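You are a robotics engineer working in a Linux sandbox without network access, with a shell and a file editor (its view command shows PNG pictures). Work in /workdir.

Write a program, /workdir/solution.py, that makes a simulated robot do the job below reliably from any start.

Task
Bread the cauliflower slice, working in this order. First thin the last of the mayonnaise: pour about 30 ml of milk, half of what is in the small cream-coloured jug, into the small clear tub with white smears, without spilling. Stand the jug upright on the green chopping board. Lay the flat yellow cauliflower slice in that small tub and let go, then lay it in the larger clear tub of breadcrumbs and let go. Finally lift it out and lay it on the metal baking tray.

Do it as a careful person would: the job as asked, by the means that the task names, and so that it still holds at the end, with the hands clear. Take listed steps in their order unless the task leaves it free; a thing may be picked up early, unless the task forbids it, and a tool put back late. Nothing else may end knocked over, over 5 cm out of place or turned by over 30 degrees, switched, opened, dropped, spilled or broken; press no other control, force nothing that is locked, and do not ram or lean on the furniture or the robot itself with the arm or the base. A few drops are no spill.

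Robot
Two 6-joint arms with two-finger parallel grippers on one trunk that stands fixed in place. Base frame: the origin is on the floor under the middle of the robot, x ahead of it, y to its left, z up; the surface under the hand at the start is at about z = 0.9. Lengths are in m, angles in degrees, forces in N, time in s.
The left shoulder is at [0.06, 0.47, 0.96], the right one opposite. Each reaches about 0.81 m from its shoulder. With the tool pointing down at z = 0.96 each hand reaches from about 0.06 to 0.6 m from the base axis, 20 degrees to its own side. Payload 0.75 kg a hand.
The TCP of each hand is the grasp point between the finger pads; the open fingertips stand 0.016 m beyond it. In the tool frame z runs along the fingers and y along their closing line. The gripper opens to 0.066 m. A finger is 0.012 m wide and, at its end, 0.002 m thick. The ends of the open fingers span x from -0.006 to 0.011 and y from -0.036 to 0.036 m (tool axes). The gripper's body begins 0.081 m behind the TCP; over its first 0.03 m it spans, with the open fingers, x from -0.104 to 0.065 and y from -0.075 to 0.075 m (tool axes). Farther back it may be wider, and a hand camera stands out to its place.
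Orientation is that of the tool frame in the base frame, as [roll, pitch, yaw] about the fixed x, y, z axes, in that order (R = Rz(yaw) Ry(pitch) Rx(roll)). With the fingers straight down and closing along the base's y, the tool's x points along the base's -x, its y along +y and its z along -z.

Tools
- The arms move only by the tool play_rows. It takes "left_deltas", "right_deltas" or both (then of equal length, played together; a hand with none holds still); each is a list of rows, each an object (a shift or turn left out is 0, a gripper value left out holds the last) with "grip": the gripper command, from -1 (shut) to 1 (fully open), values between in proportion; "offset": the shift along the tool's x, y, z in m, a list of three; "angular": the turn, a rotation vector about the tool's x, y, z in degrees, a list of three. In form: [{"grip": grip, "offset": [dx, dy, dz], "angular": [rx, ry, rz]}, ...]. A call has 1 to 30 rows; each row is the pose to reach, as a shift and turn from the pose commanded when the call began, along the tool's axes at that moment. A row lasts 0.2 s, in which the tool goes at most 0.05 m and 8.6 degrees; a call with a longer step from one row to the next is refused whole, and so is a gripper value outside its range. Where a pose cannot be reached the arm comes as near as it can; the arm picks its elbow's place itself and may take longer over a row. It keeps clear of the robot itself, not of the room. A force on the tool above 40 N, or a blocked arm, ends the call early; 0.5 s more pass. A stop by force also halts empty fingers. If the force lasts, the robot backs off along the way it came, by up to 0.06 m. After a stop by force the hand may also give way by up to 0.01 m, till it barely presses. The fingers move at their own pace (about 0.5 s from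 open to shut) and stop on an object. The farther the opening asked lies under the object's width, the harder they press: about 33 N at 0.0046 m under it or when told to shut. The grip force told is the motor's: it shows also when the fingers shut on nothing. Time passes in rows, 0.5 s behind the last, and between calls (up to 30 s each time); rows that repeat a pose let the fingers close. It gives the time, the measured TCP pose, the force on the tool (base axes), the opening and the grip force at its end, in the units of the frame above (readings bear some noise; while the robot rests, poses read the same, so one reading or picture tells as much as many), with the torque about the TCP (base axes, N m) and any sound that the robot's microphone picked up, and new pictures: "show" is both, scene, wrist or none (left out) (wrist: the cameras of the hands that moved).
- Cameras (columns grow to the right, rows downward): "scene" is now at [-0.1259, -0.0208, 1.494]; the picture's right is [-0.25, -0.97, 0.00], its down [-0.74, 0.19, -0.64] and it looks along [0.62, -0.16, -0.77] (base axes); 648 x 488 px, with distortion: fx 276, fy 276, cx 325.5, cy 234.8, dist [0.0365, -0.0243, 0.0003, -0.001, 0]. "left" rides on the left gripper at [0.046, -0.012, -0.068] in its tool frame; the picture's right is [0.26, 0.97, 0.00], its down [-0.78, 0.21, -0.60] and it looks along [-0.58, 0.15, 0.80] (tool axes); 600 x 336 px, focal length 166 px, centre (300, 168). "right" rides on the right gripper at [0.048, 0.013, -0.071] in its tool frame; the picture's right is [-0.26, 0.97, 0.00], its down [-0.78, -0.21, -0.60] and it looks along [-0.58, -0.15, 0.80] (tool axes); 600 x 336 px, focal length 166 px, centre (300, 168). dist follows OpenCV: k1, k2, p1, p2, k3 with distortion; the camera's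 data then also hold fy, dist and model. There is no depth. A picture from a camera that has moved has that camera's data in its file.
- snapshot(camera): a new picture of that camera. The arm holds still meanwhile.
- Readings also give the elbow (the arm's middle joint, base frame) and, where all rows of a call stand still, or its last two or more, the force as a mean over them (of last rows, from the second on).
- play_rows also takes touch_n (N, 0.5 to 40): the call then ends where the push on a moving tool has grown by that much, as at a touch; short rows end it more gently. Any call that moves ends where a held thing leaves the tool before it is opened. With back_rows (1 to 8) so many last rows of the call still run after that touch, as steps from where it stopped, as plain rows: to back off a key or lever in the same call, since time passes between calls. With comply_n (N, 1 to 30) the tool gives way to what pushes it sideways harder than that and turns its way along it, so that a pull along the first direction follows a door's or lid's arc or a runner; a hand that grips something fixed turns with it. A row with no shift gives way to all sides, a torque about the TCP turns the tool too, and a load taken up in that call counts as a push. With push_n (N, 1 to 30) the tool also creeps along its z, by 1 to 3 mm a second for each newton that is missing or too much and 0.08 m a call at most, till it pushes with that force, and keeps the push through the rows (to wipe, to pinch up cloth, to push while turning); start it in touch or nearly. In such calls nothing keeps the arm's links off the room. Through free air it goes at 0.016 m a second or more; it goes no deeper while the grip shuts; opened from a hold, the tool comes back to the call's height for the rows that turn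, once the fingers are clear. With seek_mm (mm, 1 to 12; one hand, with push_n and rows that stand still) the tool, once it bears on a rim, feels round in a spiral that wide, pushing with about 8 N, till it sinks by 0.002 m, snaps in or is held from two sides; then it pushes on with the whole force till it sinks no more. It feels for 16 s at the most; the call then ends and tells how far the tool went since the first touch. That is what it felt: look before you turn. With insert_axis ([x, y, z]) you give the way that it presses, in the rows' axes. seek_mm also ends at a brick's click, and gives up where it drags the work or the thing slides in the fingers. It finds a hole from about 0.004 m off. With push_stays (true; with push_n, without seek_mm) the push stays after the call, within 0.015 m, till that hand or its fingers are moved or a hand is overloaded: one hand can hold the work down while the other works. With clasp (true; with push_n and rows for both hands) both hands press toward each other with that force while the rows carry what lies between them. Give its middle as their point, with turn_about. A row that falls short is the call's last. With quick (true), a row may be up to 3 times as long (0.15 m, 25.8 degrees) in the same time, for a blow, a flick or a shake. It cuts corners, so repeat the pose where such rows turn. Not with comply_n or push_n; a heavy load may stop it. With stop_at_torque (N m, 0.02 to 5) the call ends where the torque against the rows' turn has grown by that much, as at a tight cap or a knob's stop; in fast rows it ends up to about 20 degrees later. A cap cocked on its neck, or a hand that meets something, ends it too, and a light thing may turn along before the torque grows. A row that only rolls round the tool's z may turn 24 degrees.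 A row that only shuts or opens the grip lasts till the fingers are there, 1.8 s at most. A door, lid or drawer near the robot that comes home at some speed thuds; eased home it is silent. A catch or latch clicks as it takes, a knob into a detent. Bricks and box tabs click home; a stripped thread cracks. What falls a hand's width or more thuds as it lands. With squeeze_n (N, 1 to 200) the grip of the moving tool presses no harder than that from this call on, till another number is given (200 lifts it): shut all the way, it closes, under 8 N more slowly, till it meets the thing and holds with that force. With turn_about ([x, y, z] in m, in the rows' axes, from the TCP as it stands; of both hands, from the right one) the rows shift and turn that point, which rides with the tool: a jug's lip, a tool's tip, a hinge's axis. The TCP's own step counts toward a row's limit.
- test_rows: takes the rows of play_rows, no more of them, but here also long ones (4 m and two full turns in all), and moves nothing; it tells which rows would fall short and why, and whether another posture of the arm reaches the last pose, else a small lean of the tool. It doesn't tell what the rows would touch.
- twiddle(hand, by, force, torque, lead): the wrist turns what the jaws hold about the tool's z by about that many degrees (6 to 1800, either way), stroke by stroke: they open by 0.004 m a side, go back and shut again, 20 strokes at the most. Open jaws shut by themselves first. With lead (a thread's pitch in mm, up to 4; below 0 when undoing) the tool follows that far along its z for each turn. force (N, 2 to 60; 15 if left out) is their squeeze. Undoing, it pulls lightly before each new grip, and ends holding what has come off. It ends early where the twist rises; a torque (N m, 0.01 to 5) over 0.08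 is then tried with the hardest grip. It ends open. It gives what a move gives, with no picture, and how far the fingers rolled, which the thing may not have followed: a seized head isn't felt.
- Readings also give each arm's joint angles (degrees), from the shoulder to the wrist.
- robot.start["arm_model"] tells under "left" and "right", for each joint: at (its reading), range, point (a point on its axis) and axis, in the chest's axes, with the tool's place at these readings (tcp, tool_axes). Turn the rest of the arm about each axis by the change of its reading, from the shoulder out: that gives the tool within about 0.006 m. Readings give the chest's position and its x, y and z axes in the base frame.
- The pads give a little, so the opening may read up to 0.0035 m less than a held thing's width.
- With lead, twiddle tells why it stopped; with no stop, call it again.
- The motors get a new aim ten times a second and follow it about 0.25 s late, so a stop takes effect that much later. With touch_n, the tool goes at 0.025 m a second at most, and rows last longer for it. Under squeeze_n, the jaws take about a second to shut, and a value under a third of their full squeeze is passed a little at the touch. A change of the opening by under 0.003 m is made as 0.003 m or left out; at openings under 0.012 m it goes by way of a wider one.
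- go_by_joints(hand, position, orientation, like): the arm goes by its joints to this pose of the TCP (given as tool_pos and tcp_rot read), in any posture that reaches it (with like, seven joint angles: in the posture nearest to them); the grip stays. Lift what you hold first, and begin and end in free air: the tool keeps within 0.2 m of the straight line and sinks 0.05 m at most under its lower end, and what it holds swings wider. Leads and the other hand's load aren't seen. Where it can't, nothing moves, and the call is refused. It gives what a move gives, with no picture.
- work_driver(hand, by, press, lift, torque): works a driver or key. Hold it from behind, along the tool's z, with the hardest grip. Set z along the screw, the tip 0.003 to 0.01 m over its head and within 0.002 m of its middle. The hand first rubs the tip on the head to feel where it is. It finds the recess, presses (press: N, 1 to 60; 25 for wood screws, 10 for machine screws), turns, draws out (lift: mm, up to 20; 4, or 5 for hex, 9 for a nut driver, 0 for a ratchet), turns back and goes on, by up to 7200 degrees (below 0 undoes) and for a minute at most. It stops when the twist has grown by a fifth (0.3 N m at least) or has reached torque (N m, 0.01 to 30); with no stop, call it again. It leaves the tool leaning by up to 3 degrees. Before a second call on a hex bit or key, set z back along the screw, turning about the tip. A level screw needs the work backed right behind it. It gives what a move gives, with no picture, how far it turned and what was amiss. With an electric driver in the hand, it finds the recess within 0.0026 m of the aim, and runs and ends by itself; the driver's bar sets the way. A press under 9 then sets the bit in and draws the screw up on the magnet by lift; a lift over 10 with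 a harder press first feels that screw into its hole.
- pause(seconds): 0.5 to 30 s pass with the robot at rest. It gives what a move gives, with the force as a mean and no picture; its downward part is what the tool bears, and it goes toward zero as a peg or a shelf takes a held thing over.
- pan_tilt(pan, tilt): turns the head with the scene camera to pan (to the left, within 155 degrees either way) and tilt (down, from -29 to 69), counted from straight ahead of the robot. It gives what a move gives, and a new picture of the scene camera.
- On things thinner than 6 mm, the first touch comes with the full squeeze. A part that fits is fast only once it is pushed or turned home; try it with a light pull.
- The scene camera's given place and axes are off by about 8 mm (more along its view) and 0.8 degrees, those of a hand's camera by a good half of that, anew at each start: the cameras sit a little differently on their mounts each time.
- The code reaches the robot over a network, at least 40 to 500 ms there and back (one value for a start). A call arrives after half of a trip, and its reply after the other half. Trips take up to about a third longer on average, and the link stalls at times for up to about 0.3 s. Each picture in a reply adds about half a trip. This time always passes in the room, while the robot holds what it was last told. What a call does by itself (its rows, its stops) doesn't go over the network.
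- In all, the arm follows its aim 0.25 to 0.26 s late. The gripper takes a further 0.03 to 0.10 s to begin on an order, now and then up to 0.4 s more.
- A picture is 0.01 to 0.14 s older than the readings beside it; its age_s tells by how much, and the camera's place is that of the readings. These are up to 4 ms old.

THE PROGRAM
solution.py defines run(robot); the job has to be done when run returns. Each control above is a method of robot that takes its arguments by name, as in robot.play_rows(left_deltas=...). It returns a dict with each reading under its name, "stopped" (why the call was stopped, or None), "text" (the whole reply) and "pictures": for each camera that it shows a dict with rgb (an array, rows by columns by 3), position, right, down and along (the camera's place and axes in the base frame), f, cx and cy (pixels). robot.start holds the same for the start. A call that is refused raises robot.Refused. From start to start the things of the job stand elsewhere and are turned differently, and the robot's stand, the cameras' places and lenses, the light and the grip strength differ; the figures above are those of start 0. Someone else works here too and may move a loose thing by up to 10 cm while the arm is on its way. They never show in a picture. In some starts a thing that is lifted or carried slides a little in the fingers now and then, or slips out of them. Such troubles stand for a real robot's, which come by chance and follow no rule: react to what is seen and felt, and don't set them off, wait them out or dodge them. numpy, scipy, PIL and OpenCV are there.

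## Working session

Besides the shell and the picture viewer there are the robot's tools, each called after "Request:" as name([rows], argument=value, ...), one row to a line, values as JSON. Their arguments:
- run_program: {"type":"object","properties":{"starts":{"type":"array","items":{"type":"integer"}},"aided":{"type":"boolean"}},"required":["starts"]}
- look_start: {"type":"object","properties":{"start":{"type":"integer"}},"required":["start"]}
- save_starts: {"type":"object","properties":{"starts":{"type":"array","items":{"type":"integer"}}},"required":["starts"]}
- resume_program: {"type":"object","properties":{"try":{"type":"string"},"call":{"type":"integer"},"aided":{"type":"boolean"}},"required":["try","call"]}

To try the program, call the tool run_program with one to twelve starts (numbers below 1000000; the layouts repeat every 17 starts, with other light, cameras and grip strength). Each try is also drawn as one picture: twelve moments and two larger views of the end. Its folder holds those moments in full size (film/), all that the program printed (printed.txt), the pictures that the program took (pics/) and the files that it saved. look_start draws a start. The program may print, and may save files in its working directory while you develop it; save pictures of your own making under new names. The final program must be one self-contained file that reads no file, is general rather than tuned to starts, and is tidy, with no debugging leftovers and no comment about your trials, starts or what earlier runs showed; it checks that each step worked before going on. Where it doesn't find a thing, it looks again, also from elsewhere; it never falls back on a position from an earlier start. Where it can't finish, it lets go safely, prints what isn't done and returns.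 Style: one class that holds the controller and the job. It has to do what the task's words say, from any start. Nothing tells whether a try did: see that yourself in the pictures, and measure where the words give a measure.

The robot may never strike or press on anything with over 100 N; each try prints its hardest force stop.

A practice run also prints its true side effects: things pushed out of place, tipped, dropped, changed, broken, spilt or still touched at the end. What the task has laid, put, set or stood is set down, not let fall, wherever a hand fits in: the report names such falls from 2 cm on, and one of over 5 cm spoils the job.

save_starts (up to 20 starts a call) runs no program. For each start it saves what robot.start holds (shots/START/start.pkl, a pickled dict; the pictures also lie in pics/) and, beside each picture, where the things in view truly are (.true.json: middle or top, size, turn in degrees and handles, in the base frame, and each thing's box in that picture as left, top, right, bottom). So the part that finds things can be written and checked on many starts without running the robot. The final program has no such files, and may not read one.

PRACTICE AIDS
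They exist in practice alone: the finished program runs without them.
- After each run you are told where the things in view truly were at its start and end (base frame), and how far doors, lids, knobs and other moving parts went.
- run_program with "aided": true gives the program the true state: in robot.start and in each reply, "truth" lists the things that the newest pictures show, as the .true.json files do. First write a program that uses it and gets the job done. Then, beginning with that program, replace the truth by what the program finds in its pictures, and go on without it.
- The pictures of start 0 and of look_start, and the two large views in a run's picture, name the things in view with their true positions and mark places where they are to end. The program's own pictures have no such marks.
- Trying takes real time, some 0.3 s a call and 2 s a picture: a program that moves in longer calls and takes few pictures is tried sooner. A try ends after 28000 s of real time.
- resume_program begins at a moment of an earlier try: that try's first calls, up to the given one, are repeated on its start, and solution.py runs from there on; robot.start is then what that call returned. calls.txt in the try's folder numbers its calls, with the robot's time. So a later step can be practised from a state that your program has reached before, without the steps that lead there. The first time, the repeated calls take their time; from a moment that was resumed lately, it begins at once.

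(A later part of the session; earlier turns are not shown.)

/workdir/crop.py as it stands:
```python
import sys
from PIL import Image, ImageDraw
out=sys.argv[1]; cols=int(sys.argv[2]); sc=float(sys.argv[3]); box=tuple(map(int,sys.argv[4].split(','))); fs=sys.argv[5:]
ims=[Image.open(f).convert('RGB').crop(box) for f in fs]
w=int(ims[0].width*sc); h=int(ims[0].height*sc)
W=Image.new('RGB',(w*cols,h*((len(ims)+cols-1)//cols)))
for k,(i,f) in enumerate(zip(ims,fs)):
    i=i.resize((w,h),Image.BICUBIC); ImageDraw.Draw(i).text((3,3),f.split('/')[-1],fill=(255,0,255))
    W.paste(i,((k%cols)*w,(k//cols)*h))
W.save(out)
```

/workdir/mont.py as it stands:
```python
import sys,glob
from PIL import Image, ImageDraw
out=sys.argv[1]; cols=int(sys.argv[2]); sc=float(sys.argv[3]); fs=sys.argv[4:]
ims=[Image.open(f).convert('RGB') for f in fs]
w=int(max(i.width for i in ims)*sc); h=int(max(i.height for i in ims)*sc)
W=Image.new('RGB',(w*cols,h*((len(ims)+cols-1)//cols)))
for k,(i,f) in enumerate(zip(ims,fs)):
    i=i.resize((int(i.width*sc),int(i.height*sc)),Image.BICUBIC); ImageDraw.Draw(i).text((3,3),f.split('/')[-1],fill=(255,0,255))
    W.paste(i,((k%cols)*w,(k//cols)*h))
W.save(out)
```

Request:
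run_program(starts=[89,90,91,92,93,94,95,96,97,98,99,100])

```text
start 89: the program ran to its end; ended at 207 s after 92 calls; force stops 0; side effects: milk jug tipped; spilled 55 ml or g; something was spilt; picture: runs/043_start89/film.png
truly, at the start (base frame, m): milk jug middle [0.518, -0.04, 0.95], turned 0.0 degrees; mayonnaise tub middle [0.42, -0.17, 0.92], turned -90.0 degrees; chopping board top [0.401, 0.266, 0.907], turned 33.0 degrees; narrow cauliflower slice middle [0.356, 0.004, 0.908], turned 146.0 degrees; mayo tub top [0.42, -0.17, 0.904], turned -90.0 degrees; crumb tub top [0.343, -0.407, 0.904], turned 80.0 degrees; tray top [0.67, -0.25, 0.904], turned -90.0 degrees; crumb tub middle [0.343, -0.407, 0.926], turned 80.0 degrees; chopping board middle [0.401, 0.266, 0.903], turned 33.0 degrees; top right drawer unit drawer middle [0.459, -0.4, 0.781], slid to 0.0 (shut 0.0, open 0.475)
truly, at the end (base frame, m): milk jug middle [0.52, -0.12, 0.939], turned 4.0 degrees; mayonnaise tub middle [0.399, -0.184, 0.92], turned -92.0 degrees; chopping board top [0.401, 0.266, 0.907], turned 33.0 degrees; narrow cauliflower slice middle [0.356, 0.004, 0.908], turned 146.0 degrees; mayo tub top [0.399, -0.184, 0.904], turned -92.0 degrees; crumb tub top [0.343, -0.407, 0.904], turned 80.0 degrees; tray top [0.67, -0.25, 0.904], turned -90.0 degrees; crumb tub middle [0.343, -0.407, 0.926], turned 80.0 degrees; kitchen scale tare button middle [0.534, 0.855, 0.919], slid to -0.0 (shut 0.0, open 0.002); chopping board middle [0.401, 0.266, 0.903], turned 33.0 degrees
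truly, parts that move: top right drawer unit drawer slides from 0 (shut) to 475 (open) mm: 0 at the start, 0 to 0 on the way, 0 at the end; kitchen scale tare button slides from 0 (shut) to 2 (open) mm: -0 at the start, -0 to -0 on the way, -0 at the end
Not done, as the jug is nowhere to be seen: pour the milk into the small tub; stand the jug on the board; lay the slice in the small tub; lay the slice in the breadcrumbs; lay the slice on the tray

start 90: the program ran to its end; ended at 312 s after 202 calls; force stops 0; side effects: none; picture: runs/043_start90/film.png
truly, at the start (base frame, m): milk jug middle [0.568, -0.14, 0.95], turned 0.0 degrees; mayonnaise tub middle [0.419, -0.281, 0.92], turned 177.0 degrees; chopping board top [0.403, 0.205, 0.907], turned 82.0 degrees; narrow cauliflower slice middle [0.338, -0.113, 0.908], turned -108.0 degrees; mayo tub top [0.419, -0.281, 0.904], turned 177.0 degrees; crumb tub top [0.383, -0.527, 0.904], turned -1.0 degrees; tray top [0.72, -0.35, 0.904], turned -90.0 degrees; crumb tub middle [0.383, -0.527, 0.926], turned -1.0 degrees; chopping board middle [0.403, 0.205, 0.903], turned 82.0 degrees
truly, at the end (base frame, m): milk jug middle [0.421, 0.188, 0.957], turned 63.0 degrees; mayonnaise tub middle [0.418, -0.282, 0.92], turned 177.0 degrees; chopping board top [0.403, 0.205, 0.907], turned 82.0 degrees; narrow cauliflower slice middle [0.692, -0.455, 0.912], turned 178.0 degrees; mayo tub top [0.418, -0.282, 0.904], turned 177.0 degrees; crumb tub top [0.378, -0.531, 0.904], turned -1.0 degrees; tray top [0.72, -0.35, 0.904], turned -90.0 degrees; crumb tub middle [0.378, -0.531, 0.926], turned -1.0 degrees
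truly, parts that move: top right drawer unit drawer slides from 0 (shut) to 475 (open) mm: 0 at the start, 0 to 0 on the way, 0 at the end; second right drawer unit drawer slides from 0 (shut) to 475 (open) mm: 0 at the start, 0 to 0 on the way, 0 at the end; right base cupboard door turns from 0 (shut) to 108 (open) degrees: 0 at the start, 0 to 0 on the way, 0 at the end; third right drawer unit drawer slides from 0 (shut) to 475 (open) mm: 0 at the start, 0 to 0 on the way, 0 at the end

start 91: the program ran to its end; ended at 297 s after 198 calls; force stops 0; side effects: none; picture: runs/043_start91/film.png
truly, at the start (base frame, m): milk jug middle [0.518, -0.19, 0.95], turned 0.0 degrees; mayonnaise tub middle [0.353, -0.295, 0.92], turned 176.0 degrees; chopping board top [0.397, 0.147, 0.907], turned 65.0 degrees; narrow cauliflower slice middle [0.271, -0.118, 0.908], turned -70.0 degrees; mayo tub top [0.353, -0.295, 0.904], turned 176.0 degrees; crumb tub top [0.36, -0.551, 0.904], turned -121.0 degrees; tray top [0.67, -0.4, 0.904], turned -90.0 degrees; crumb tub middle [0.36, -0.551, 0.926], turned -121.0 degrees; chopping board middle [0.397, 0.147, 0.903], turned 65.0 degrees; baking tray middle [0.67, -0.4, 0.909], turned -90.0 degrees; top right drawer unit drawer middle [0.458, -0.55, 0.781], slid to 0.0 (shut 0.0, open 0.475)
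truly, at the end (base frame, m): milk jug middle [0.426, 0.168, 0.957], turned 61.0 degrees; mayonnaise tub middle [0.356, -0.299, 0.92], turned 176.0 degrees; chopping board top [0.397, 0.147, 0.907], turned 65.0 degrees; narrow cauliflower slice middle [0.634, -0.465, 0.912], turned 179.0 degrees; mayo tub top [0.356, -0.299, 0.904], turned 176.0 degrees; crumb tub top [0.362, -0.551, 0.904], turned -121.0 degrees; tray top [0.67, -0.4, 0.904], turned -90.0 degrees; crumb tub middle [0.362, -0.551, 0.926], turned -121.0 degrees; kitchen scale tare button middle [0.534, 0.705, 0.919], slid to -0.0 (shut 0.0, open 0.002); top right drawer unit drawer middle [0.458, -0.55, 0.781], slid to 0.0 (shut 0.0, open 0.475); top left drawer unit drawer middle [0.458, 0.7, 0.78], slid to 0.0 (shut 0.0, open 0.475)
truly, parts that move: top right drawer unit drawer slides from 0 (shut) to 475 (open) mm: 0 at the start, 0 to 0 on the way, 0 at the end; top left drawer unit drawer slides from 0 (shut) to 475 (open) mm: 0 at the start, 0 to 0 on the way, 0 at the end; kitchen scale tare button slides from 0 (shut) to 2 (open) mm: -0 at the start, -0 to -0 on the way, -0 at the end; second right drawer unit drawer slides from 0 (shut) to 475 (open) mm: 0 at the start, 0 to 0 on the way, 0 at the end; right base cupboard door turns from 0 (shut) to 108 (open) degrees: 0 at the start, 0 to 0 on the way, 0 at the end

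start 92: the program ran to its end; ended at 312 s after 190 calls; force stops 0; side effects: none; picture: runs/043_start92/film.png
truly, at the start (base frame, m): milk jug middle [0.568, -0.14, 0.95], turned 0.0 degrees; mayonnaise tub middle [0.376, -0.294, 0.92], turned 179.0 degrees; chopping board top [0.441, 0.23, 0.907], turned 162.0 degrees; narrow cauliflower slice middle [0.36, -0.097, 0.908], turned 66.0 degrees; mayo tub top [0.376, -0.294, 0.904], turned 179.0 degrees; crumb tub top [0.381, -0.521, 0.904], turned 9.0 degrees; tray top [0.72, -0.35, 0.904], turned -90.0 degrees; crumb tub middle [0.381, -0.521, 0.926], turned 9.0 degrees; chopping board middle [0.441, 0.23, 0.903], turned 162.0 degrees
truly, at the end (base frame, m): milk jug middle [0.339, 0.217, 0.957], turned 70.0 degrees; mayonnaise tub middle [0.374, -0.294, 0.92], turned 179.0 degrees; narrow cauliflower slice middle [0.699, -0.452, 0.912], turned -6.0 degrees; mayo tub top [0.374, -0.294, 0.904], turned 179.0 degrees; crumb tub top [0.381, -0.521, 0.904], turned 9.0 degrees; tray top [0.72, -0.35, 0.904], turned -90.0 degrees; crumb tub middle [0.381, -0.521, 0.926], turned 9.0 degrees; kitchen scale tare button middle [0.584, 0.755, 0.919], slid to -0.0 (shut 0.0, open 0.002)
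truly, parts that move: kitchen scale tare button slides from 0 (shut) to 2 (open) mm: -0 at the start, -0 to -0 on the way, -0 at the end; top right drawer unit drawer slides from 0 (shut) to 475 (open) mm: 0 at the start, 0 to 0 on the way, 0 at the end; second right drawer unit drawer slides from 0 (shut) to 475 (open) mm: 0 at the start, 0 to 0 on the way, 0 at the end; right base cupboard door turns from 0 (shut) to 108 (open) degrees: 0 at the start, 0 to 0 on the way, 0 at the end; third right drawer unit drawer slides from 0 (shut) to 475 (open) mm: 0 at the start, 0 to 0 on the way, 0 at the end

start 93: the program ran to its end; ended at 425 s after 239 calls; force stops 0; side effects: none; picture: runs/043_start93/film.png
truly, at the start (base frame, m): milk jug middle [0.568, -0.09, 0.95], turned 0.0 degrees; mayonnaise tub middle [0.496, -0.221, 0.92], turned -180.0 degrees; chopping board top [0.438, 0.248, 0.907], turned -155.0 degrees; narrow cauliflower slice middle [0.33, -0.052, 0.908], turned -93.0 degrees; mayo tub top [0.496, -0.221, 0.904], turned -180.0 degrees; crumb tub top [0.402, -0.524, 0.904], turned -94.0 degrees; tray top [0.72, -0.3, 0.904], turned -90.0 degrees; chopping board middle [0.438, 0.248, 0.903], turned -155.0 degrees; crumb tub middle [0.402, -0.524, 0.926], turned -94.0 degrees
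truly, at the end (base frame, m): milk jug middle [0.376, 0.18, 0.957], turned 59.0 degrees; mayonnaise tub middle [0.496, -0.222, 0.92], turned -180.0 degrees; chopping board top [0.438, 0.248, 0.907], turned -155.0 degrees; narrow cauliflower slice middle [0.692, -0.401, 0.912], turned -177.0 degrees; mayo tub top [0.496, -0.222, 0.904], turned -180.0 degrees; crumb tub top [0.404, -0.524, 0.904], turned -94.0 degrees; tray top [0.72, -0.3, 0.904], turned -90.0 degrees; crumb tub middle [0.404, -0.524, 0.926], turned -94.0 degrees; kitchen scale tare button middle [0.584, 0.805, 0.919], slid to -0.0 (shut 0.0, open 0.002)
truly, parts that move: kitchen scale tare button slides from 0 (shut) to 2 (open) mm: -0 at the start, -0 to -0 on the way, -0 at the end; top right drawer unit drawer slides from 0 (shut) to 475 (open) mm: 0 at the start, 0 to 0 on the way, 0 at the end; second right drawer unit drawer slides from 0 (shut) to 475 (open) mm: 0 at the start, 0 to 0 on the way, 0 at the end; right base cupboard door turns from 0 (shut) to 108 (open) degrees: 0 at the start, 0 to 0 on the way, 0 at the end; third right drawer unit drawer slides from 0 (shut) to 475 (open) mm: 0 at the start, 0 to 0 on the way, 0 at the end

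start 94: the program ran to its end; ended at 332 s after 180 calls; force stops 0; side effects: none; picture: runs/043_start94/film.png
truly, at the start (base frame, m): milk jug middle [0.518, -0.14, 0.95], turned 0.0 degrees; mayonnaise tub middle [0.424, -0.279, 0.92], turned 173.0 degrees; chopping board top [0.488, 0.159, 0.907], turned 2.0 degrees; narrow cauliflower slice middle [0.283, -0.084, 0.908], turned -25.0 degrees; mayo tub top [0.424, -0.279, 0.904], turned 173.0 degrees; crumb tub top [0.332, -0.525, 0.904], turned 173.0 degrees; tray top [0.67, -0.35, 0.904], turned -90.0 degrees; crumb tub middle [0.332, -0.525, 0.926], turned 173.0 degrees; kitchen scale tare button middle [0.534, 0.755, 0.919], slid to -0.0 (shut 0.0, open 0.002)
truly, at the end (base frame, m): milk jug middle [0.422, 0.169, 0.957], turned 50.0 degrees; mayonnaise tub middle [0.422, -0.28, 0.92], turned 172.0 degrees; chopping board top [0.488, 0.159, 0.907], turned 2.0 degrees; narrow cauliflower slice middle [0.626, -0.456, 0.912], turned 0.0 degrees; mayo tub top [0.422, -0.28, 0.904], turned 172.0 degrees; crumb tub top [0.334, -0.524, 0.904], turned 173.0 degrees; tray top [0.67, -0.35, 0.904], turned -90.0 degrees; crumb tub middle [0.334, -0.524, 0.926], turned 173.0 degrees; kitchen scale tare button middle [0.534, 0.755, 0.919], slid to -0.0 (shut 0.0, open 0.002); top right drawer unit drawer middle [0.459, -0.5, 0.781], slid to 0.0 (shut 0.0, open 0.475)
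truly, parts that move: kitchen scale tare button slides from 0 (shut) to 2 (open) mm: -0 at the start, -0 to -0 on the way, -0 at the end; top right drawer unit drawer slides from 0 (shut) to 475 (open) mm: 0 at the start, 0 to 0 on the way, 0 at the end; second right drawer unit drawer slides from 0 (shut) to 475 (open) mm: 0 at the start, 0 to 0 on the way, 0 at the end; right base cupboard door turns from 0 (shut) to 108 (open) degrees: 0 at the start, 0 to 0 on the way, 0 at the end

start 95: the program ran to its end; ended at 353 s after 187 calls; force stops 0; side effects: none; picture: runs/043_start95/film.png
truly, at the start (base frame, m): milk jug middle [0.518, -0.09, 0.95], turned 0.0 degrees; mayonnaise tub middle [0.313, -0.229, 0.92], turned 95.0 degrees; chopping board top [0.466, 0.17, 0.907], turned 6.0 degrees; narrow cauliflower slice middle [0.344, -0.036, 0.908], turned 127.0 degrees; mayo tub top [0.313, -0.229, 0.904], turned 95.0 degrees; crumb tub top [0.329, -0.487, 0.904], turned 114.0 degrees; tray top [0.67, -0.3, 0.904], turned -90.0 degrees; crumb tub middle [0.329, -0.487, 0.926], turned 114.0 degrees; chopping board middle [0.466, 0.17, 0.903], turned 6.0 degrees
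truly, at the end (base frame, m): milk jug middle [0.421, 0.173, 0.957], turned 53.0 degrees; mayonnaise tub middle [0.312, -0.228, 0.92], turned 95.0 degrees; chopping board top [0.466, 0.17, 0.907], turned 6.0 degrees; narrow cauliflower slice middle [0.628, -0.405, 0.912], turned 3.0 degrees; mayo tub top [0.312, -0.228, 0.904], turned 95.0 degrees; crumb tub top [0.329, -0.488, 0.904], turned 114.0 degrees; tray top [0.67, -0.3, 0.904], turned -90.0 degrees; crumb tub middle [0.329, -0.488, 0.926], turned 114.0 degrees; kitchen scale tare button middle [0.534, 0.805, 0.919], slid to -0.0 (shut 0.0, open 0.002); top right drawer unit drawer middle [0.459, -0.45, 0.781], slid to 0.0 (shut 0.0, open 0.475)
truly, parts that move: top right drawer unit drawer slides from 0 (shut) to 475 (open) mm: 0 at the start, 0 to 0 on the way, 0 at the end; kitchen scale tare button slides from 0 (shut) to 2 (open) mm: -0 at the start, -0 to -0 on the way, -0 at the end; second right drawer unit drawer slides from 0 (shut) to 475 (open) mm: 0 at the start, 0 to 0 on the way, 0 at the end; right base cupboard door turns from 0 (shut) to 108 (open) degrees: 0 at the start, 0 to 0 on the way, 0 at the end

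start 96: the program ran to its end; ended at 329 s after 213 calls; force stops 0; side effects: none; picture: runs/043_start96/film.png
truly, at the start (base frame, m): milk jug middle [0.518, -0.04, 0.95], turned 0.0 degrees; mayonnaise tub middle [0.42, -0.17, 0.92], turned -90.0 degrees; chopping board top [0.378, 0.273, 0.907], turned 10.0 degrees; narrow cauliflower slice middle [0.375, -0.038, 0.908], turned -171.0 degrees; mayo tub top [0.42, -0.17, 0.904], turned -90.0 degrees; crumb tub top [0.333, -0.421, 0.904], turned -2.0 degrees; tray top [0.67, -0.25, 0.904], turned -90.0 degrees; crumb tub middle [0.333, -0.421, 0.926], turned -2.0 degrees; chopping board middle [0.378, 0.273, 0.903], turned 10.0 degrees; top right drawer unit drawer middle [0.459, -0.4, 0.781], slid to 0.0 (shut 0.0, open 0.475)
truly, at the end (base frame, m): milk jug middle [0.318, 0.231, 0.957], turned 63.0 degrees; mayonnaise tub middle [0.42, -0.17, 0.92], turned -90.0 degrees; chopping board top [0.378, 0.273, 0.907], turned 10.0 degrees; narrow cauliflower slice middle [0.634, -0.353, 0.912], turned -171.0 degrees; mayo tub top [0.42, -0.17, 0.904], turned -90.0 degrees; crumb tub top [0.331, -0.419, 0.904], turned -2.0 degrees; tray top [0.67, -0.25, 0.904], turned -90.0 degrees; crumb tub middle [0.331, -0.419, 0.926], turned -2.0 degrees; chopping board middle [0.378, 0.273, 0.903], turned 10.0 degrees
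truly, parts that move: top right drawer unit drawer slides from 0 (shut) to 475 (open) mm: 0 at the start, 0 to 0 on the way, 0 at the end; kitchen scale tare button slides from 0 (shut) to 2 (open) mm: -0 at the start, -0 to -0 on the way, -0 at the end; second right drawer unit drawer slides from 0 (shut) to 475 (open) mm: 0 at the start, 0 to 0 on the way, 0 at the end; right base cupboard door turns from 0 (shut) to 108 (open) degrees: 0 at the start, 0 to 0 on the way, 0 at the end

start 97: the program ran to its end; ended at 339 s after 183 calls; force stops 0; side effects: none; picture: runs/043_start97/film.png
truly, at the start (base frame, m): milk jug middle [0.518, -0.14, 0.95], turned 0.0 degrees; mayonnaise tub middle [0.419, -0.282, 0.92], turned -179.0 degrees; chopping board top [0.358, 0.176, 0.907], turned 154.0 degrees; narrow cauliflower slice middle [0.338, -0.126, 0.908], turned -91.0 degrees; mayo tub top [0.419, -0.282, 0.904], turned -179.0 degrees; crumb tub top [0.322, -0.57, 0.904], turned 92.0 degrees; tray top [0.67, -0.35, 0.904], turned -90.0 degrees; chopping board middle [0.358, 0.176, 0.903], turned 154.0 degrees; crumb tub middle [0.322, -0.57, 0.926], turned 92.0 degrees; kitchen scale tare button middle [0.534, 0.755, 0.919], slid to -0.0 (shut 0.0, open 0.002)
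truly, at the end (base frame, m): milk jug middle [0.414, 0.144, 0.957], turned 64.0 degrees; mayonnaise tub middle [0.418, -0.284, 0.92], turned -179.0 degrees; chopping board top [0.358, 0.176, 0.907], turned 154.0 degrees; narrow cauliflower slice middle [0.628, -0.454, 0.912], turned 180.0 degrees; mayo tub top [0.418, -0.284, 0.904], turned -179.0 degrees; crumb tub top [0.321, -0.572, 0.904], turned 92.0 degrees; tray top [0.67, -0.35, 0.904], turned -90.0 degrees; crumb tub middle [0.321, -0.572, 0.926], turned 92.0 degrees; kitchen scale tare button middle [0.534, 0.755, 0.919], slid to -0.0 (shut 0.0, open 0.002); top right drawer unit drawer middle [0.459, -0.5, 0.781], slid to 0.0 (shut 0.0, open 0.475)
truly, parts that move: kitchen scale tare button slides from 0 (shut) to 2 (open) mm: -0 at the start, -0 to -0 on the way, -0 at the end; top right drawer unit drawer slides from 0 (shut) to 475 (open) mm: 0 at the start, 0 to 0 on the way, 0 at the end; second right drawer unit drawer slides from 0 (shut) to 475 (open) mm: 0 at the start, 0 to 0 on the way, 0 at the end; right base cupboard door turns from 0 (shut) to 108 (open) degrees: 0 at the start, 0 to 0 on the way, 0 at the end

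start 98: the program ran to its end; ended at 304 s after 187 calls; force stops 0; side effects: none; picture: runs/043_start98/film.png
truly, at the start (base frame, m): milk jug middle [0.518, -0.04, 0.95], turned 0.0 degrees; mayonnaise tub middle [0.405, -0.182, 0.92], turned -4.0 degrees; chopping board top [0.358, 0.309, 0.907], turned -176.0 degrees; narrow cauliflower slice middle [0.39, -0.009, 0.908], turned -106.0 degrees; mayo tub top [0.405, -0.182, 0.904], turned -4.0 degrees; crumb tub top [0.342, -0.428, 0.904], turned 54.0 degrees; tray top [0.67, -0.25, 0.904], turned -90.0 degrees; crumb tub middle [0.342, -0.428, 0.926], turned 54.0 degrees; chopping board middle [0.358, 0.309, 0.903], turned -176.0 degrees; top right drawer unit drawer middle [0.459, -0.4, 0.781], slid to 0.0 (shut 0.0, open 0.475); baking tray middle [0.67, -0.25, 0.909], turned -90.0 degrees
truly, at the end (base frame, m): milk jug middle [0.271, 0.254, 0.957], turned 74.0 degrees; mayonnaise tub middle [0.402, -0.182, 0.92], turned -4.0 degrees; chopping board top [0.358, 0.309, 0.907], turned -176.0 degrees; narrow cauliflower slice middle [0.635, -0.353, 0.912], turned -169.0 degrees; mayo tub top [0.402, -0.182, 0.904], turned -4.0 degrees; crumb tub top [0.343, -0.423, 0.904], turned 54.0 degrees; tray top [0.67, -0.25, 0.904], turned -90.0 degrees; crumb tub middle [0.343, -0.423, 0.926], turned 54.0 degrees; chopping board middle [0.358, 0.309, 0.903], turned -176.0 degrees
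truly, parts that move: top right drawer unit drawer slides from 0 (shut) to 475 (open) mm: 0 at the start, 0 to 0 on the way, 0 at the end; second right drawer unit drawer slides from 0 (shut) to 475 (open) mm: 0 at the start, 0 to 0 on the way, 0 at the end; right base cupboard door turns from 0 (shut) to 108 (open) degrees: 0 at the start, 0 to 0 on the way, 0 at the end

start 99: the program ran to its end; ended at 354 s after 195 calls; force stops 0; side effects: none; picture: runs/043_start99/film.png
truly, at the start (base frame, m): milk jug middle [0.518, -0.04, 0.95], turned 0.0 degrees; mayonnaise tub middle [0.42, -0.17, 0.92], turned -90.0 degrees; chopping board top [0.464, 0.231, 0.907], turned 8.0 degrees; narrow cauliflower slice middle [0.311, -0.012, 0.908], turned -153.0 degrees; mayo tub top [0.42, -0.17, 0.904], turned -90.0 degrees; crumb tub top [0.35, -0.386, 0.904], turned -74.0 degrees; tray top [0.67, -0.25, 0.904], turned -90.0 degrees; crumb tub middle [0.35, -0.386, 0.926], turned -74.0 degrees; chopping board middle [0.464, 0.231, 0.903], turned 8.0 degrees; top right drawer unit drawer middle [0.459, -0.4, 0.781], slid to 0.0 (shut 0.0, open 0.475); baking tray middle [0.67, -0.25, 0.909], turned -90.0 degrees
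truly, at the end (base frame, m): milk jug middle [0.408, 0.194, 0.957], turned 58.0 degrees; mayonnaise tub middle [0.42, -0.17, 0.92], turned -90.0 degrees; narrow cauliflower slice middle [0.636, -0.352, 0.912], turned -173.0 degrees; mayo tub top [0.42, -0.17, 0.904], turned -90.0 degrees; crumb tub top [0.355, -0.388, 0.904], turned -74.0 degrees; tray top [0.67, -0.25, 0.904], turned -90.0 degrees; crumb tub middle [0.355, -0.388, 0.926], turned -74.0 degrees
truly, parts that move: top right drawer unit drawer slides from 0 (shut) to 475 (open) mm: 0 at the start, 0 to 0 on the way, 0 at the end; second right drawer unit drawer slides from 0 (shut) to 475 (open) mm: 0 at the start, 0 to 0 on the way, 0 at the end; right base cupboard door turns from 0 (shut) to 108 (open) degrees: 0 at the start, 0 to 0 on the way, 0 at the end

start 100: the program ran to its end; ended at 390 s after 196 calls; force stops 0; side effects: none; picture: runs/043_start100/film.png
truly, at the start (base frame, m): milk jug middle [0.518, -0.04, 0.95], turned 0.0 degrees; mayonnaise tub middle [0.421, -0.179, 0.92], turned 171.0 degrees; chopping board top [0.373, 0.325, 0.907], turned -164.0 degrees; narrow cauliflower slice middle [0.283, 0.017, 0.908], turned 148.0 degrees; mayo tub top [0.421, -0.179, 0.904], turned 171.0 degrees; crumb tub top [0.373, -0.466, 0.904], turned 91.0 degrees; tray top [0.67, -0.25, 0.904], turned -90.0 degrees; chopping board middle [0.373, 0.325, 0.903], turned -164.0 degrees; crumb tub middle [0.373, -0.466, 0.926], turned 91.0 degrees; baking tray middle [0.67, -0.25, 0.909], turned -90.0 degrees
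truly, at the end (base frame, m): milk jug middle [0.284, 0.249, 0.957], turned 67.0 degrees; mayonnaise tub middle [0.417, -0.182, 0.92], turned 172.0 degrees; chopping board top [0.373, 0.325, 0.907], turned -164.0 degrees; narrow cauliflower slice middle [0.631, -0.354, 0.912], turned 7.0 degrees; mayo tub top [0.417, -0.182, 0.904], turned 172.0 degrees; crumb tub top [0.375, -0.464, 0.904], turned 91.0 degrees; tray top [0.67, -0.25, 0.904], turned -90.0 degrees; crumb tub middle [0.375, -0.464, 0.926], turned 91.0 degrees; chopping board middle [0.373, 0.325, 0.903], turned -164.0 degrees
truly, parts that move: kitchen scale tare button slides from 0 (shut) to 2 (open) mm: -0 at the start, -0 to -0 on the way, -0 at the end; top right drawer unit drawer slides from 0 (shut) to 475 (open) mm: 0 at the start, 0 to 0 on the way, 0 at the end; second right drawer unit drawer slides from 0 (shut) to 475 (open) mm: 0 at the start, 0 to 0 on the way, 0 at the end; right base cupboard door turns from 0 (shut) to 108 (open) degrees: 0 at the start, 0 to 0 on the way, 0 at the end
```

View /workdir/runs/043_start89/film.png

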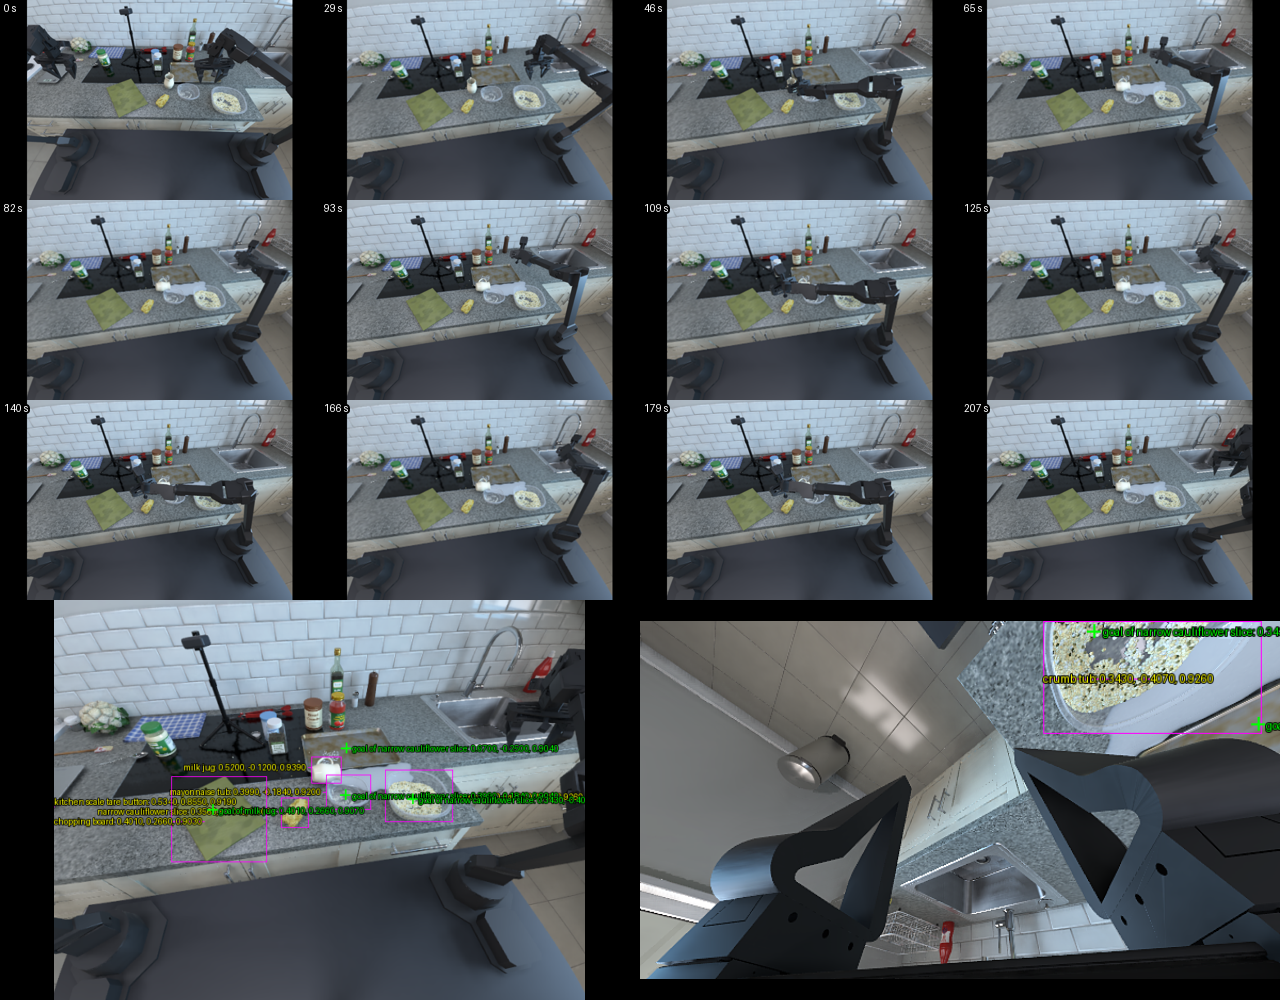

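```bash
cd /workdir; cut -c1-150 runs/043_start89/calls.txt | sed -n 1,60p; ls runs/043_start89/pics | grep png | tr '\n' ' '
```

```text
1 1.4 s go_by_joints
2 3.7 s go_by_joints
3 4.9 s pan_tilt
4 8.4 s go_by_joints
5 8.4 s snapshot
6 15.3 s go_by_joints
7 15.4 s snapshot
8 22.1 s go_by_joints
9 22.1 s snapshot
10 28.7 s play_rows
11 28.7 s snapshot
12 31.6 s go_by_joints
13 31.8 s snapshot
14 35.4 s snapshot
15 40.7 s play_rows
16 42.3 s play_rows
17 42.3 s snapshot
18 44.0 s play_rows
19 44.0 s snapshot
20 45.4 s play_rows
21 46.2 s play_rows
22 46.2 s snapshot
23 48.7 s play_rows
24 49.5 s play_rows
25 50.2 s play_rows
26 51.8 s play_rows
27 54.9 s play_rows
28 56.2 s play_rows
29 56.3 s snapshot
30 59.5 s go_by_joints
31 59.6 s snapshot
32 59.7 s snapshot
33 65.0 s play_rows
34 66.8 s go_by_joints
35 66.8 s snapshot
36 66.9 s snapshot
37 74.6 s go_by_joints
38 74.7 s snapshot
39 74.8 s snapshot
40 81.7 s go_by_joints
41 81.8 s snapshot
42 81.9 s snapshot
43 88.2 s play_rows
44 88.9 s play_rows
45 89.0 s snapshot
46 92.8 s go_by_joints
47 92.9 s snapshot
48 93.0 s snapshot
49 101.4 s go_by_joints
50 101.4 s snapshot
51 101.5 s snapshot
52 109.0 s play_rows
53 110.3 s go_by_joints
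54 110.4 s snapshot
55 110.5 s snapshot
56 118.4 s go_by_joints
57 118.5 s snapshot
58 118.6 s snapshot
59 124.8 s play_rows
60 125.6 s play_rows
000_left.png 000_right.png 000_scene.png 003_scene.png 005_right.png 008_right.png 011_right.png 014_scene.png 016_right.png 017_scene.png 021_right.png 023_right.png 027_right.png 035_scene.png 037_scene.png 038_right.png 042_scene.png 043_right.png 046_scene.png 047_right.png 050_scene.png 051_right.png 055_scene.png 057_scene.png 058_right.png 061_scene.png 062_right.png 066_scene.png 067_right.png 070_scene.png 071_right.png 075_scene.png 077_scene.png 078_right.png 081_scene.png 082_right.png 086_scene.png 087_right.png 089_scene.png 090_right.png 094_scene.png 096_scene.png 097_right.png 100_scene.png 101_right.png 104_scene.png 105_right.png 108_scene.png 109_right.png 
```

```bash
cd /workdir && python crop.py v/a.png 3 2.2 200,130,480,310 runs/043_start89/pics/{017,035,037}_scene.png && python mont.py v/b.png 2 1 runs/043_start89/pics/{023,027}_right.png; ls runs/043_start89 runs/043_start89/film; cat x0.py | head -40
```

```text
runs/043_start89:
calls.txt
film
film.png
pics
printed.txt
solution.py

runs/043_start89/film:
00_0s.png
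01_29s.png
02_46s.png
03_65s.png
04_82s.png
05_93s.png
06_109s.png
07_125s.png
08_140s.png
09_166s.png
10_179s.png
11_207s.png
import pickle
from PIL import Image
def dump(name,obj): pickle.dump(obj,open(name+'.pkl','wb'))
def drawn(cam,p,R,S=2,size=None):
    im=cv2.resize(cam.rgb,None,fx=S,fy=S,interpolation=cv2.INTER_CUBIC)
    e=(cam.p-p)@R; P=jug_outline(e)[0]; P=P[~against_body(e,P)]; U=project(cam,P@R.T+p)
    for u in U: cv2.circle(im,tuple(((u+0.5)*S).astype(int)),1,(255,0,0) if sample(cam.free,u[None])[0]>.5 else (0,255,0),-1)
    if size:
        m=(U.min(0)+U.max(0))/2; im=cv2.getRectSubPix(im,(size,size),tuple(np.clip((m+.5)*S,0,im.shape[1::-1]).round()))
    return im
def overlay(name,cam,p,R,S=2,size=None): Image.fromarray(drawn(cam,p,R,S,size)).save(name+'.png')
def sheet(name,ims,cols):
    h=max(i.shape[0] for i in ims); w=max(i.shape[1] for i in ims); W=np.zeros((h*((len(ims)+cols-1)//cols),w*cols,3),np.uint8)
    for k,i in enumerate(ims): W[k//cols*h:k//cols*h+i.shape[0],k%cols*w:k%cols*w+i.shape[1]]=np.clip(i if i.ndim==3 else i[...,None],0,255)
    Image.fromarray(W).save(name+'.png')
def restore(robot,path):
    c=Cook.__new__(Cook); vars(c).update(pickle.load(open(path,'rb'))); c.robot=robot; c.now=robot.start; return c
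def jt(r):
    return [(t['centre'],t['yaw'],t['tilt'],t['foot_top_z'],t['handles'],{k:v for k,v in t.items() if k not in('name','centre','yaw','tilt','foot_top_z','handles','size','box')}) for t in r.get('truth',[]) if t['name']=='milk jug']
np.set_printoptions(suppress=True,linewidth=200)
```

View /workdir/v/a.png

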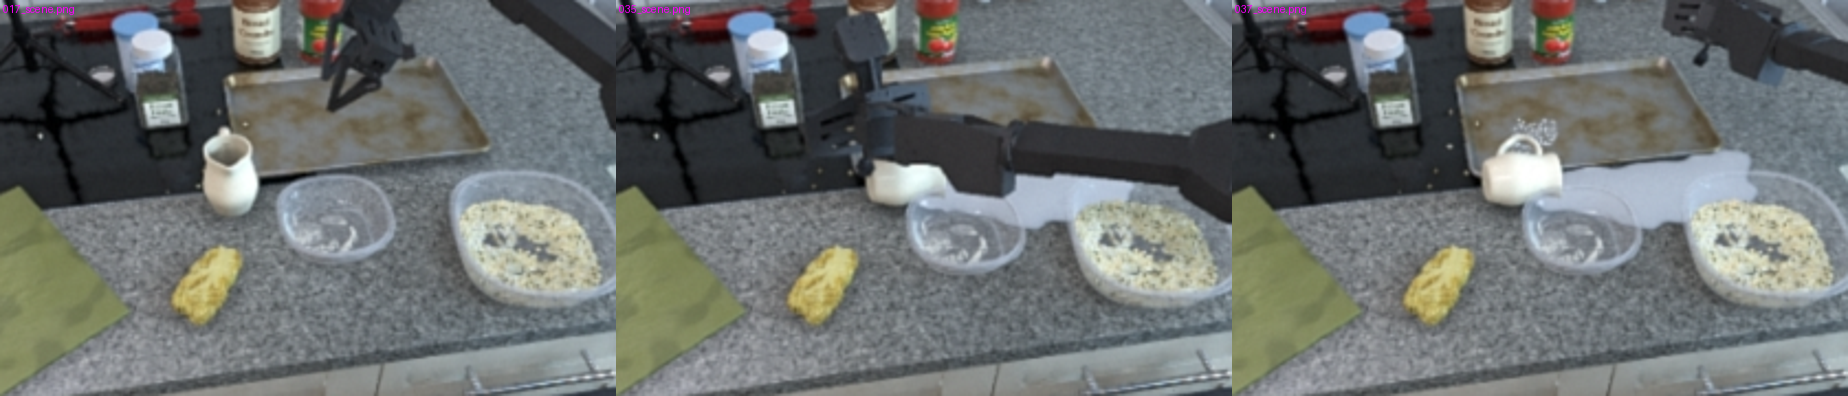

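```bash
cd /workdir && cat > solution.py <<'EOF'
def run(robot):
    s=robot.start
    print(s.get('text'))
    r=robot.snapshot(camera='scene'); print([ (t['centre'],t['yaw'],t['tilt'],t['foot_top_z']) for t in r.get('truth',[]) if t['name']=='milk jug'])
    r=robot.snapshot(camera='right')
EOF
```

```text
(no output)
```

Request:
resume_program(try="043_start89", call=26, aided=true)

```text
start 89: the program ran to its end; ended at 52 s after 2 calls; force stops 0; side effects: milk jug is still touched; picture: runs/044_start89/film.png
truly, at the start (base frame, m): milk jug middle [0.518, -0.04, 0.95], turned 0.0 degrees; mayonnaise tub middle [0.42, -0.17, 0.92], turned -90.0 degrees; chopping board top [0.401, 0.266, 0.907], turned 33.0 degrees; narrow cauliflower slice middle [0.356, 0.004, 0.908], turned 146.0 degrees; mayo tub top [0.42, -0.17, 0.904], turned -90.0 degrees; crumb tub top [0.343, -0.407, 0.904], turned 80.0 degrees; tray top [0.67, -0.25, 0.904], turned -90.0 degrees; crumb tub middle [0.343, -0.407, 0.926], turned 80.0 degrees; chopping board middle [0.401, 0.266, 0.903], turned 33.0 degrees; top right drawer unit drawer middle [0.459, -0.4, 0.781], slid to 0.0 (shut 0.0, open 0.475)
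truly, at the end (base frame, m): milk jug middle [0.519, -0.039, 0.951], turned 0.0 degrees; mayonnaise tub middle [0.42, -0.17, 0.92], turned -90.0 degrees; chopping board top [0.401, 0.266, 0.907], turned 33.0 degrees; narrow cauliflower slice middle [0.356, 0.004, 0.908], turned 146.0 degrees; mayo tub top [0.42, -0.17, 0.904], turned -90.0 degrees; crumb tub top [0.343, -0.407, 0.904], turned 80.0 degrees; tray top [0.67, -0.25, 0.904], turned -90.0 degrees; herb jar middle [0.73, 0.05, 0.967], turned -90.0 degrees; herb jar lid middle [0.73, 0.05, 1.028], turned -90.0 degrees; baking tray middle [0.67, -0.25, 0.909], turned -90.0 degrees; chopping board middle [0.401, 0.266, 0.903], turned 33.0 degrees; topping canister lid middle [0.827, 0.079, 1.011], turned -70.0 degrees; grated topping canister middle [0.827, 0.079, 0.956], turned -70.0 degrees; crumb tub middle [0.343, -0.407, 0.926], turned 80.0 degrees; spare lid middle [0.85, 0.156, 0.906], turned -90.0 degrees; breadcrumb canister lid middle [0.9, -0.13, 1.019], turned -100.0 degrees
truly, parts that move: top right drawer unit drawer slides from 0 (shut) to 475 (open) mm: 0 at the start, 0 to 0 on the way, 0 at the end
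clock: 51.8
left_tool_pos: [0.2906, 0.6001, 1.177]
left_tcp_rot: [179.9, -0.5, -150.2]
left_ft_force: [-0.6, -0.1, -0.2]
left_mean force: [-1.03, -0.6, -0.43]
left_torque: [-0.03, -0.05, -0.04]
left_opening: 0.066
left_grip_force: 0.1
left_joint angles: [-29.4, -13.5, 0.0, 81.7, -0.1, 112.3, 0.3]
left_elbow: [0.0499, 0.4641, 1.2661]
right_tool_pos: [0.508, -0.0599, 0.9794]
right_tcp_rot: [168.2, 61.6, -176.2]
right_ft_force: [0.6, -0.5, -1.6]
right_mean force: [0.37, 0.71, -2.7]
right_torque: [0.09, -0.03, 0.34]
right_opening: 0.0592
right_grip_force: 33.4
right_joint angles: [52.1, 25.8, 0.0, 90.1, -78.5, 31.1, 101.0]
right_elbow: [0.1731, -0.325, 1.204]
right joints allow a turn about the tool's z of: [70.0, -270.0]
chest position: [0.0001, 0.0001, 0.9599]
chest axes: [[1.0, 0.0, 0.0], [0.0, 1.0, 0.0], [0.0, 0.0, 1.0]]
head pan, tilt: [-9.0, 47.1]
[([0.519, -0.039, 0.951], 0.0, 0, [0.901, 1.001])]
```

Request:
resume_program(try="043_start89", call=27, aided=true)

```text
start 89: the program ran to its end; ended at 54 s after 2 calls; force stops 0; side effects: milk jug is still touched; picture: runs/045_start89/film.png
truly, at the start (base frame, m): milk jug middle [0.518, -0.04, 0.95], turned 0.0 degrees; mayonnaise tub middle [0.42, -0.17, 0.92], turned -90.0 degrees; chopping board top [0.401, 0.266, 0.907], turned 33.0 degrees; narrow cauliflower slice middle [0.356, 0.004, 0.908], turned 146.0 degrees; mayo tub top [0.42, -0.17, 0.904], turned -90.0 degrees; crumb tub top [0.343, -0.407, 0.904], turned 80.0 degrees; tray top [0.67, -0.25, 0.904], turned -90.0 degrees; crumb tub middle [0.343, -0.407, 0.926], turned 80.0 degrees; chopping board middle [0.401, 0.266, 0.903], turned 33.0 degrees; top right drawer unit drawer middle [0.459, -0.4, 0.781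], slid to 0.0 (shut 0.0, open 0.475)
truly, at the end (base frame, m): milk jug middle [0.518, -0.04, 1.014], turned 0.0 degrees; mayonnaise tub middle [0.42, -0.17, 0.92], turned -90.0 degrees; chopping board top [0.401, 0.266, 0.907], turned 33.0 degrees; narrow cauliflower slice middle [0.356, 0.004, 0.908], turned 146.0 degrees; mayo tub top [0.42, -0.17, 0.904], turned -90.0 degrees; crumb tub top [0.343, -0.407, 0.904], turned 80.0 degrees; tray top [0.67, -0.25, 0.904], turned -90.0 degrees; herb jar lid middle [0.73, 0.05, 1.028], turned -90.0 degrees; herb jar middle [0.73, 0.05, 0.967], turned -90.0 degrees; baking tray middle [0.67, -0.25, 0.909], turned -90.0 degrees; topping canister lid middle [0.827, 0.079, 1.011], turned -70.0 degrees; chopping board middle [0.401, 0.266, 0.903], turned 33.0 degrees; grated topping canister middle [0.827, 0.079, 0.956], turned -70.0 degrees; breadcrumb canister lid middle [0.9, -0.13, 1.019], turned -100.0 degrees; crumb tub middle [0.343, -0.407, 0.926], turned 80.0 degrees; lid middle [0.87, -0.24, 1.054], turned -80.0 degrees
truly, parts that move: top right drawer unit drawer slides from 0 (shut) to 475 (open) mm: 0 at the start, 0 to 0 on the way, 0 at the end
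clock: 54.3
left_tool_pos: [0.2906, 0.6001, 1.177]
left_tcp_rot: [179.9, -0.5, -150.2]
left_ft_force: [-0.6, -0.1, -0.1]
left_torque: [0.0, -0.03, -0.02]
left_opening: 0.066
left_grip_force: 0.1
left_joint angles: [-29.4, -13.4, 0.0, 81.7, -0.1, 112.3, 0.3]
left_elbow: [0.0499, 0.4639, 1.2661]
right_tool_pos: [0.506, -0.0569, 1.0423]
right_tcp_rot: [168.5, 60.9, -175.1]
right_ft_force: [-0.3, 2.7, -11.4]
right_torque: [-0.05, -0.03, 0.0]
right_opening: 0.0592
right_grip_force: 32.8
right_joint angles: [52.1, 21.5, 0.0, 84.0, -61.6, 34.0, 81.1]
right_elbow: [0.1621, -0.34, 1.217]
right joints allow a turn about the tool's z of: [90.0, -250.0]
chest position: [0.0001, 0.0001, 0.9599]
chest axes: [[1.0, 0.0, 0.0], [0.0, 1.0, 0.0], [0.0, 0.0, 1.0]]
head pan, tilt: [-9.0, 47.1]
[([0.518, -0.04, 1.014], 0.0, 1, [0.963, 1.065])]
```

Request:
resume_program(try="043_start89", call=28)

```text
start 89: the program ran to its end; ended at 56 s after 2 calls; force stops 0; side effects: none; picture: runs/046_start89/film.png
truly, at the start (base frame, m): milk jug middle [0.518, -0.04, 0.95], turned 0.0 degrees; mayonnaise tub middle [0.42, -0.17, 0.92], turned -90.0 degrees; chopping board top [0.401, 0.266, 0.907], turned 33.0 degrees; narrow cauliflower slice middle [0.356, 0.004, 0.908], turned 146.0 degrees; mayo tub top [0.42, -0.17, 0.904], turned -90.0 degrees; crumb tub top [0.343, -0.407, 0.904], turned 80.0 degrees; tray top [0.67, -0.25, 0.904], turned -90.0 degrees; crumb tub middle [0.343, -0.407, 0.926], turned 80.0 degrees; chopping board middle [0.401, 0.266, 0.903], turned 33.0 degrees; top right drawer unit drawer middle [0.459, -0.4, 0.781], slid to 0.0 (shut 0.0, open 0.475)
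truly, at the end (base frame, m): milk jug middle [0.518, -0.04, 0.95], turned 0.0 degrees; mayonnaise tub middle [0.42, -0.17, 0.92], turned -90.0 degrees; chopping board top [0.401, 0.266, 0.907], turned 33.0 degrees; narrow cauliflower slice middle [0.356, 0.004, 0.908], turned 146.0 degrees; mayo tub top [0.42, -0.17, 0.904], turned -90.0 degrees; crumb tub top [0.343, -0.407, 0.904], turned 80.0 degrees; tray top [0.67, -0.25, 0.904], turned -90.0 degrees; herb jar lid middle [0.73, 0.05, 1.028], turned -90.0 degrees; herb jar middle [0.73, 0.05, 0.967], turned -90.0 degrees; baking tray middle [0.67, -0.25, 0.909], turned -90.0 degrees; topping canister lid middle [0.827, 0.079, 1.011], turned -70.0 degrees; chopping board middle [0.401, 0.266, 0.903], turned 33.0 degrees; grated topping canister middle [0.827, 0.079, 0.956], turned -70.0 degrees; breadcrumb canister lid middle [0.9, -0.13, 1.019], turned -100.0 degrees; lid middle [0.87, -0.24, 1.054], turned -80.0 degrees; crumb tub middle [0.343, -0.407, 0.926], turned 80.0 degrees
truly, parts that move: top right drawer unit drawer slides from 0 (shut) to 475 (open) mm: 0 at the start, 0 to 0 on the way, 0 at the end
clock: 55.4
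left_tool_pos: [0.2906, 0.6001, 1.177]
left_tcp_rot: [179.9, -0.5, -150.2]
left_ft_force: [-0.5, -0.1, -0.1]
left_mean force: [-0.95, -0.58, -0.36]
left_torque: [-0.03, -0.05, -0.03]
left_opening: 0.066
left_grip_force: 0.1
left_joint angles: [-29.4, -13.4, 0.0, 81.7, -0.1, 112.3, 0.3]
left_elbow: [0.0499, 0.4641, 1.2661]
right_tool_pos: [0.5059, -0.057, 1.0521]
right_tcp_rot: [167.2, 61.4, -176.1]
right_ft_force: [1.7, 3.3, -5.3]
right_mean force: [0.28, 1.57, -8.56]
right_torque: [-0.06, 0.11, -0.22]
right_opening: 0.066
right_grip_force: 0.1
right_joint angles: [52.0, 20.8, 0.0, 83.5, -60.9, 34.0, 80.2]
right_elbow: [0.1601, -0.342, 1.219]
right joints allow a turn about the tool's z of: [90.0, -250.0]
chest position: [0.0001, 0.0001, 0.9599]
chest axes: [[1.0, 0.0, 0.0], [0.0, 1.0, 0.0], [0.0, 0.0, 1.0]]
head pan, tilt: [-9.0, 47.1]
[]
```

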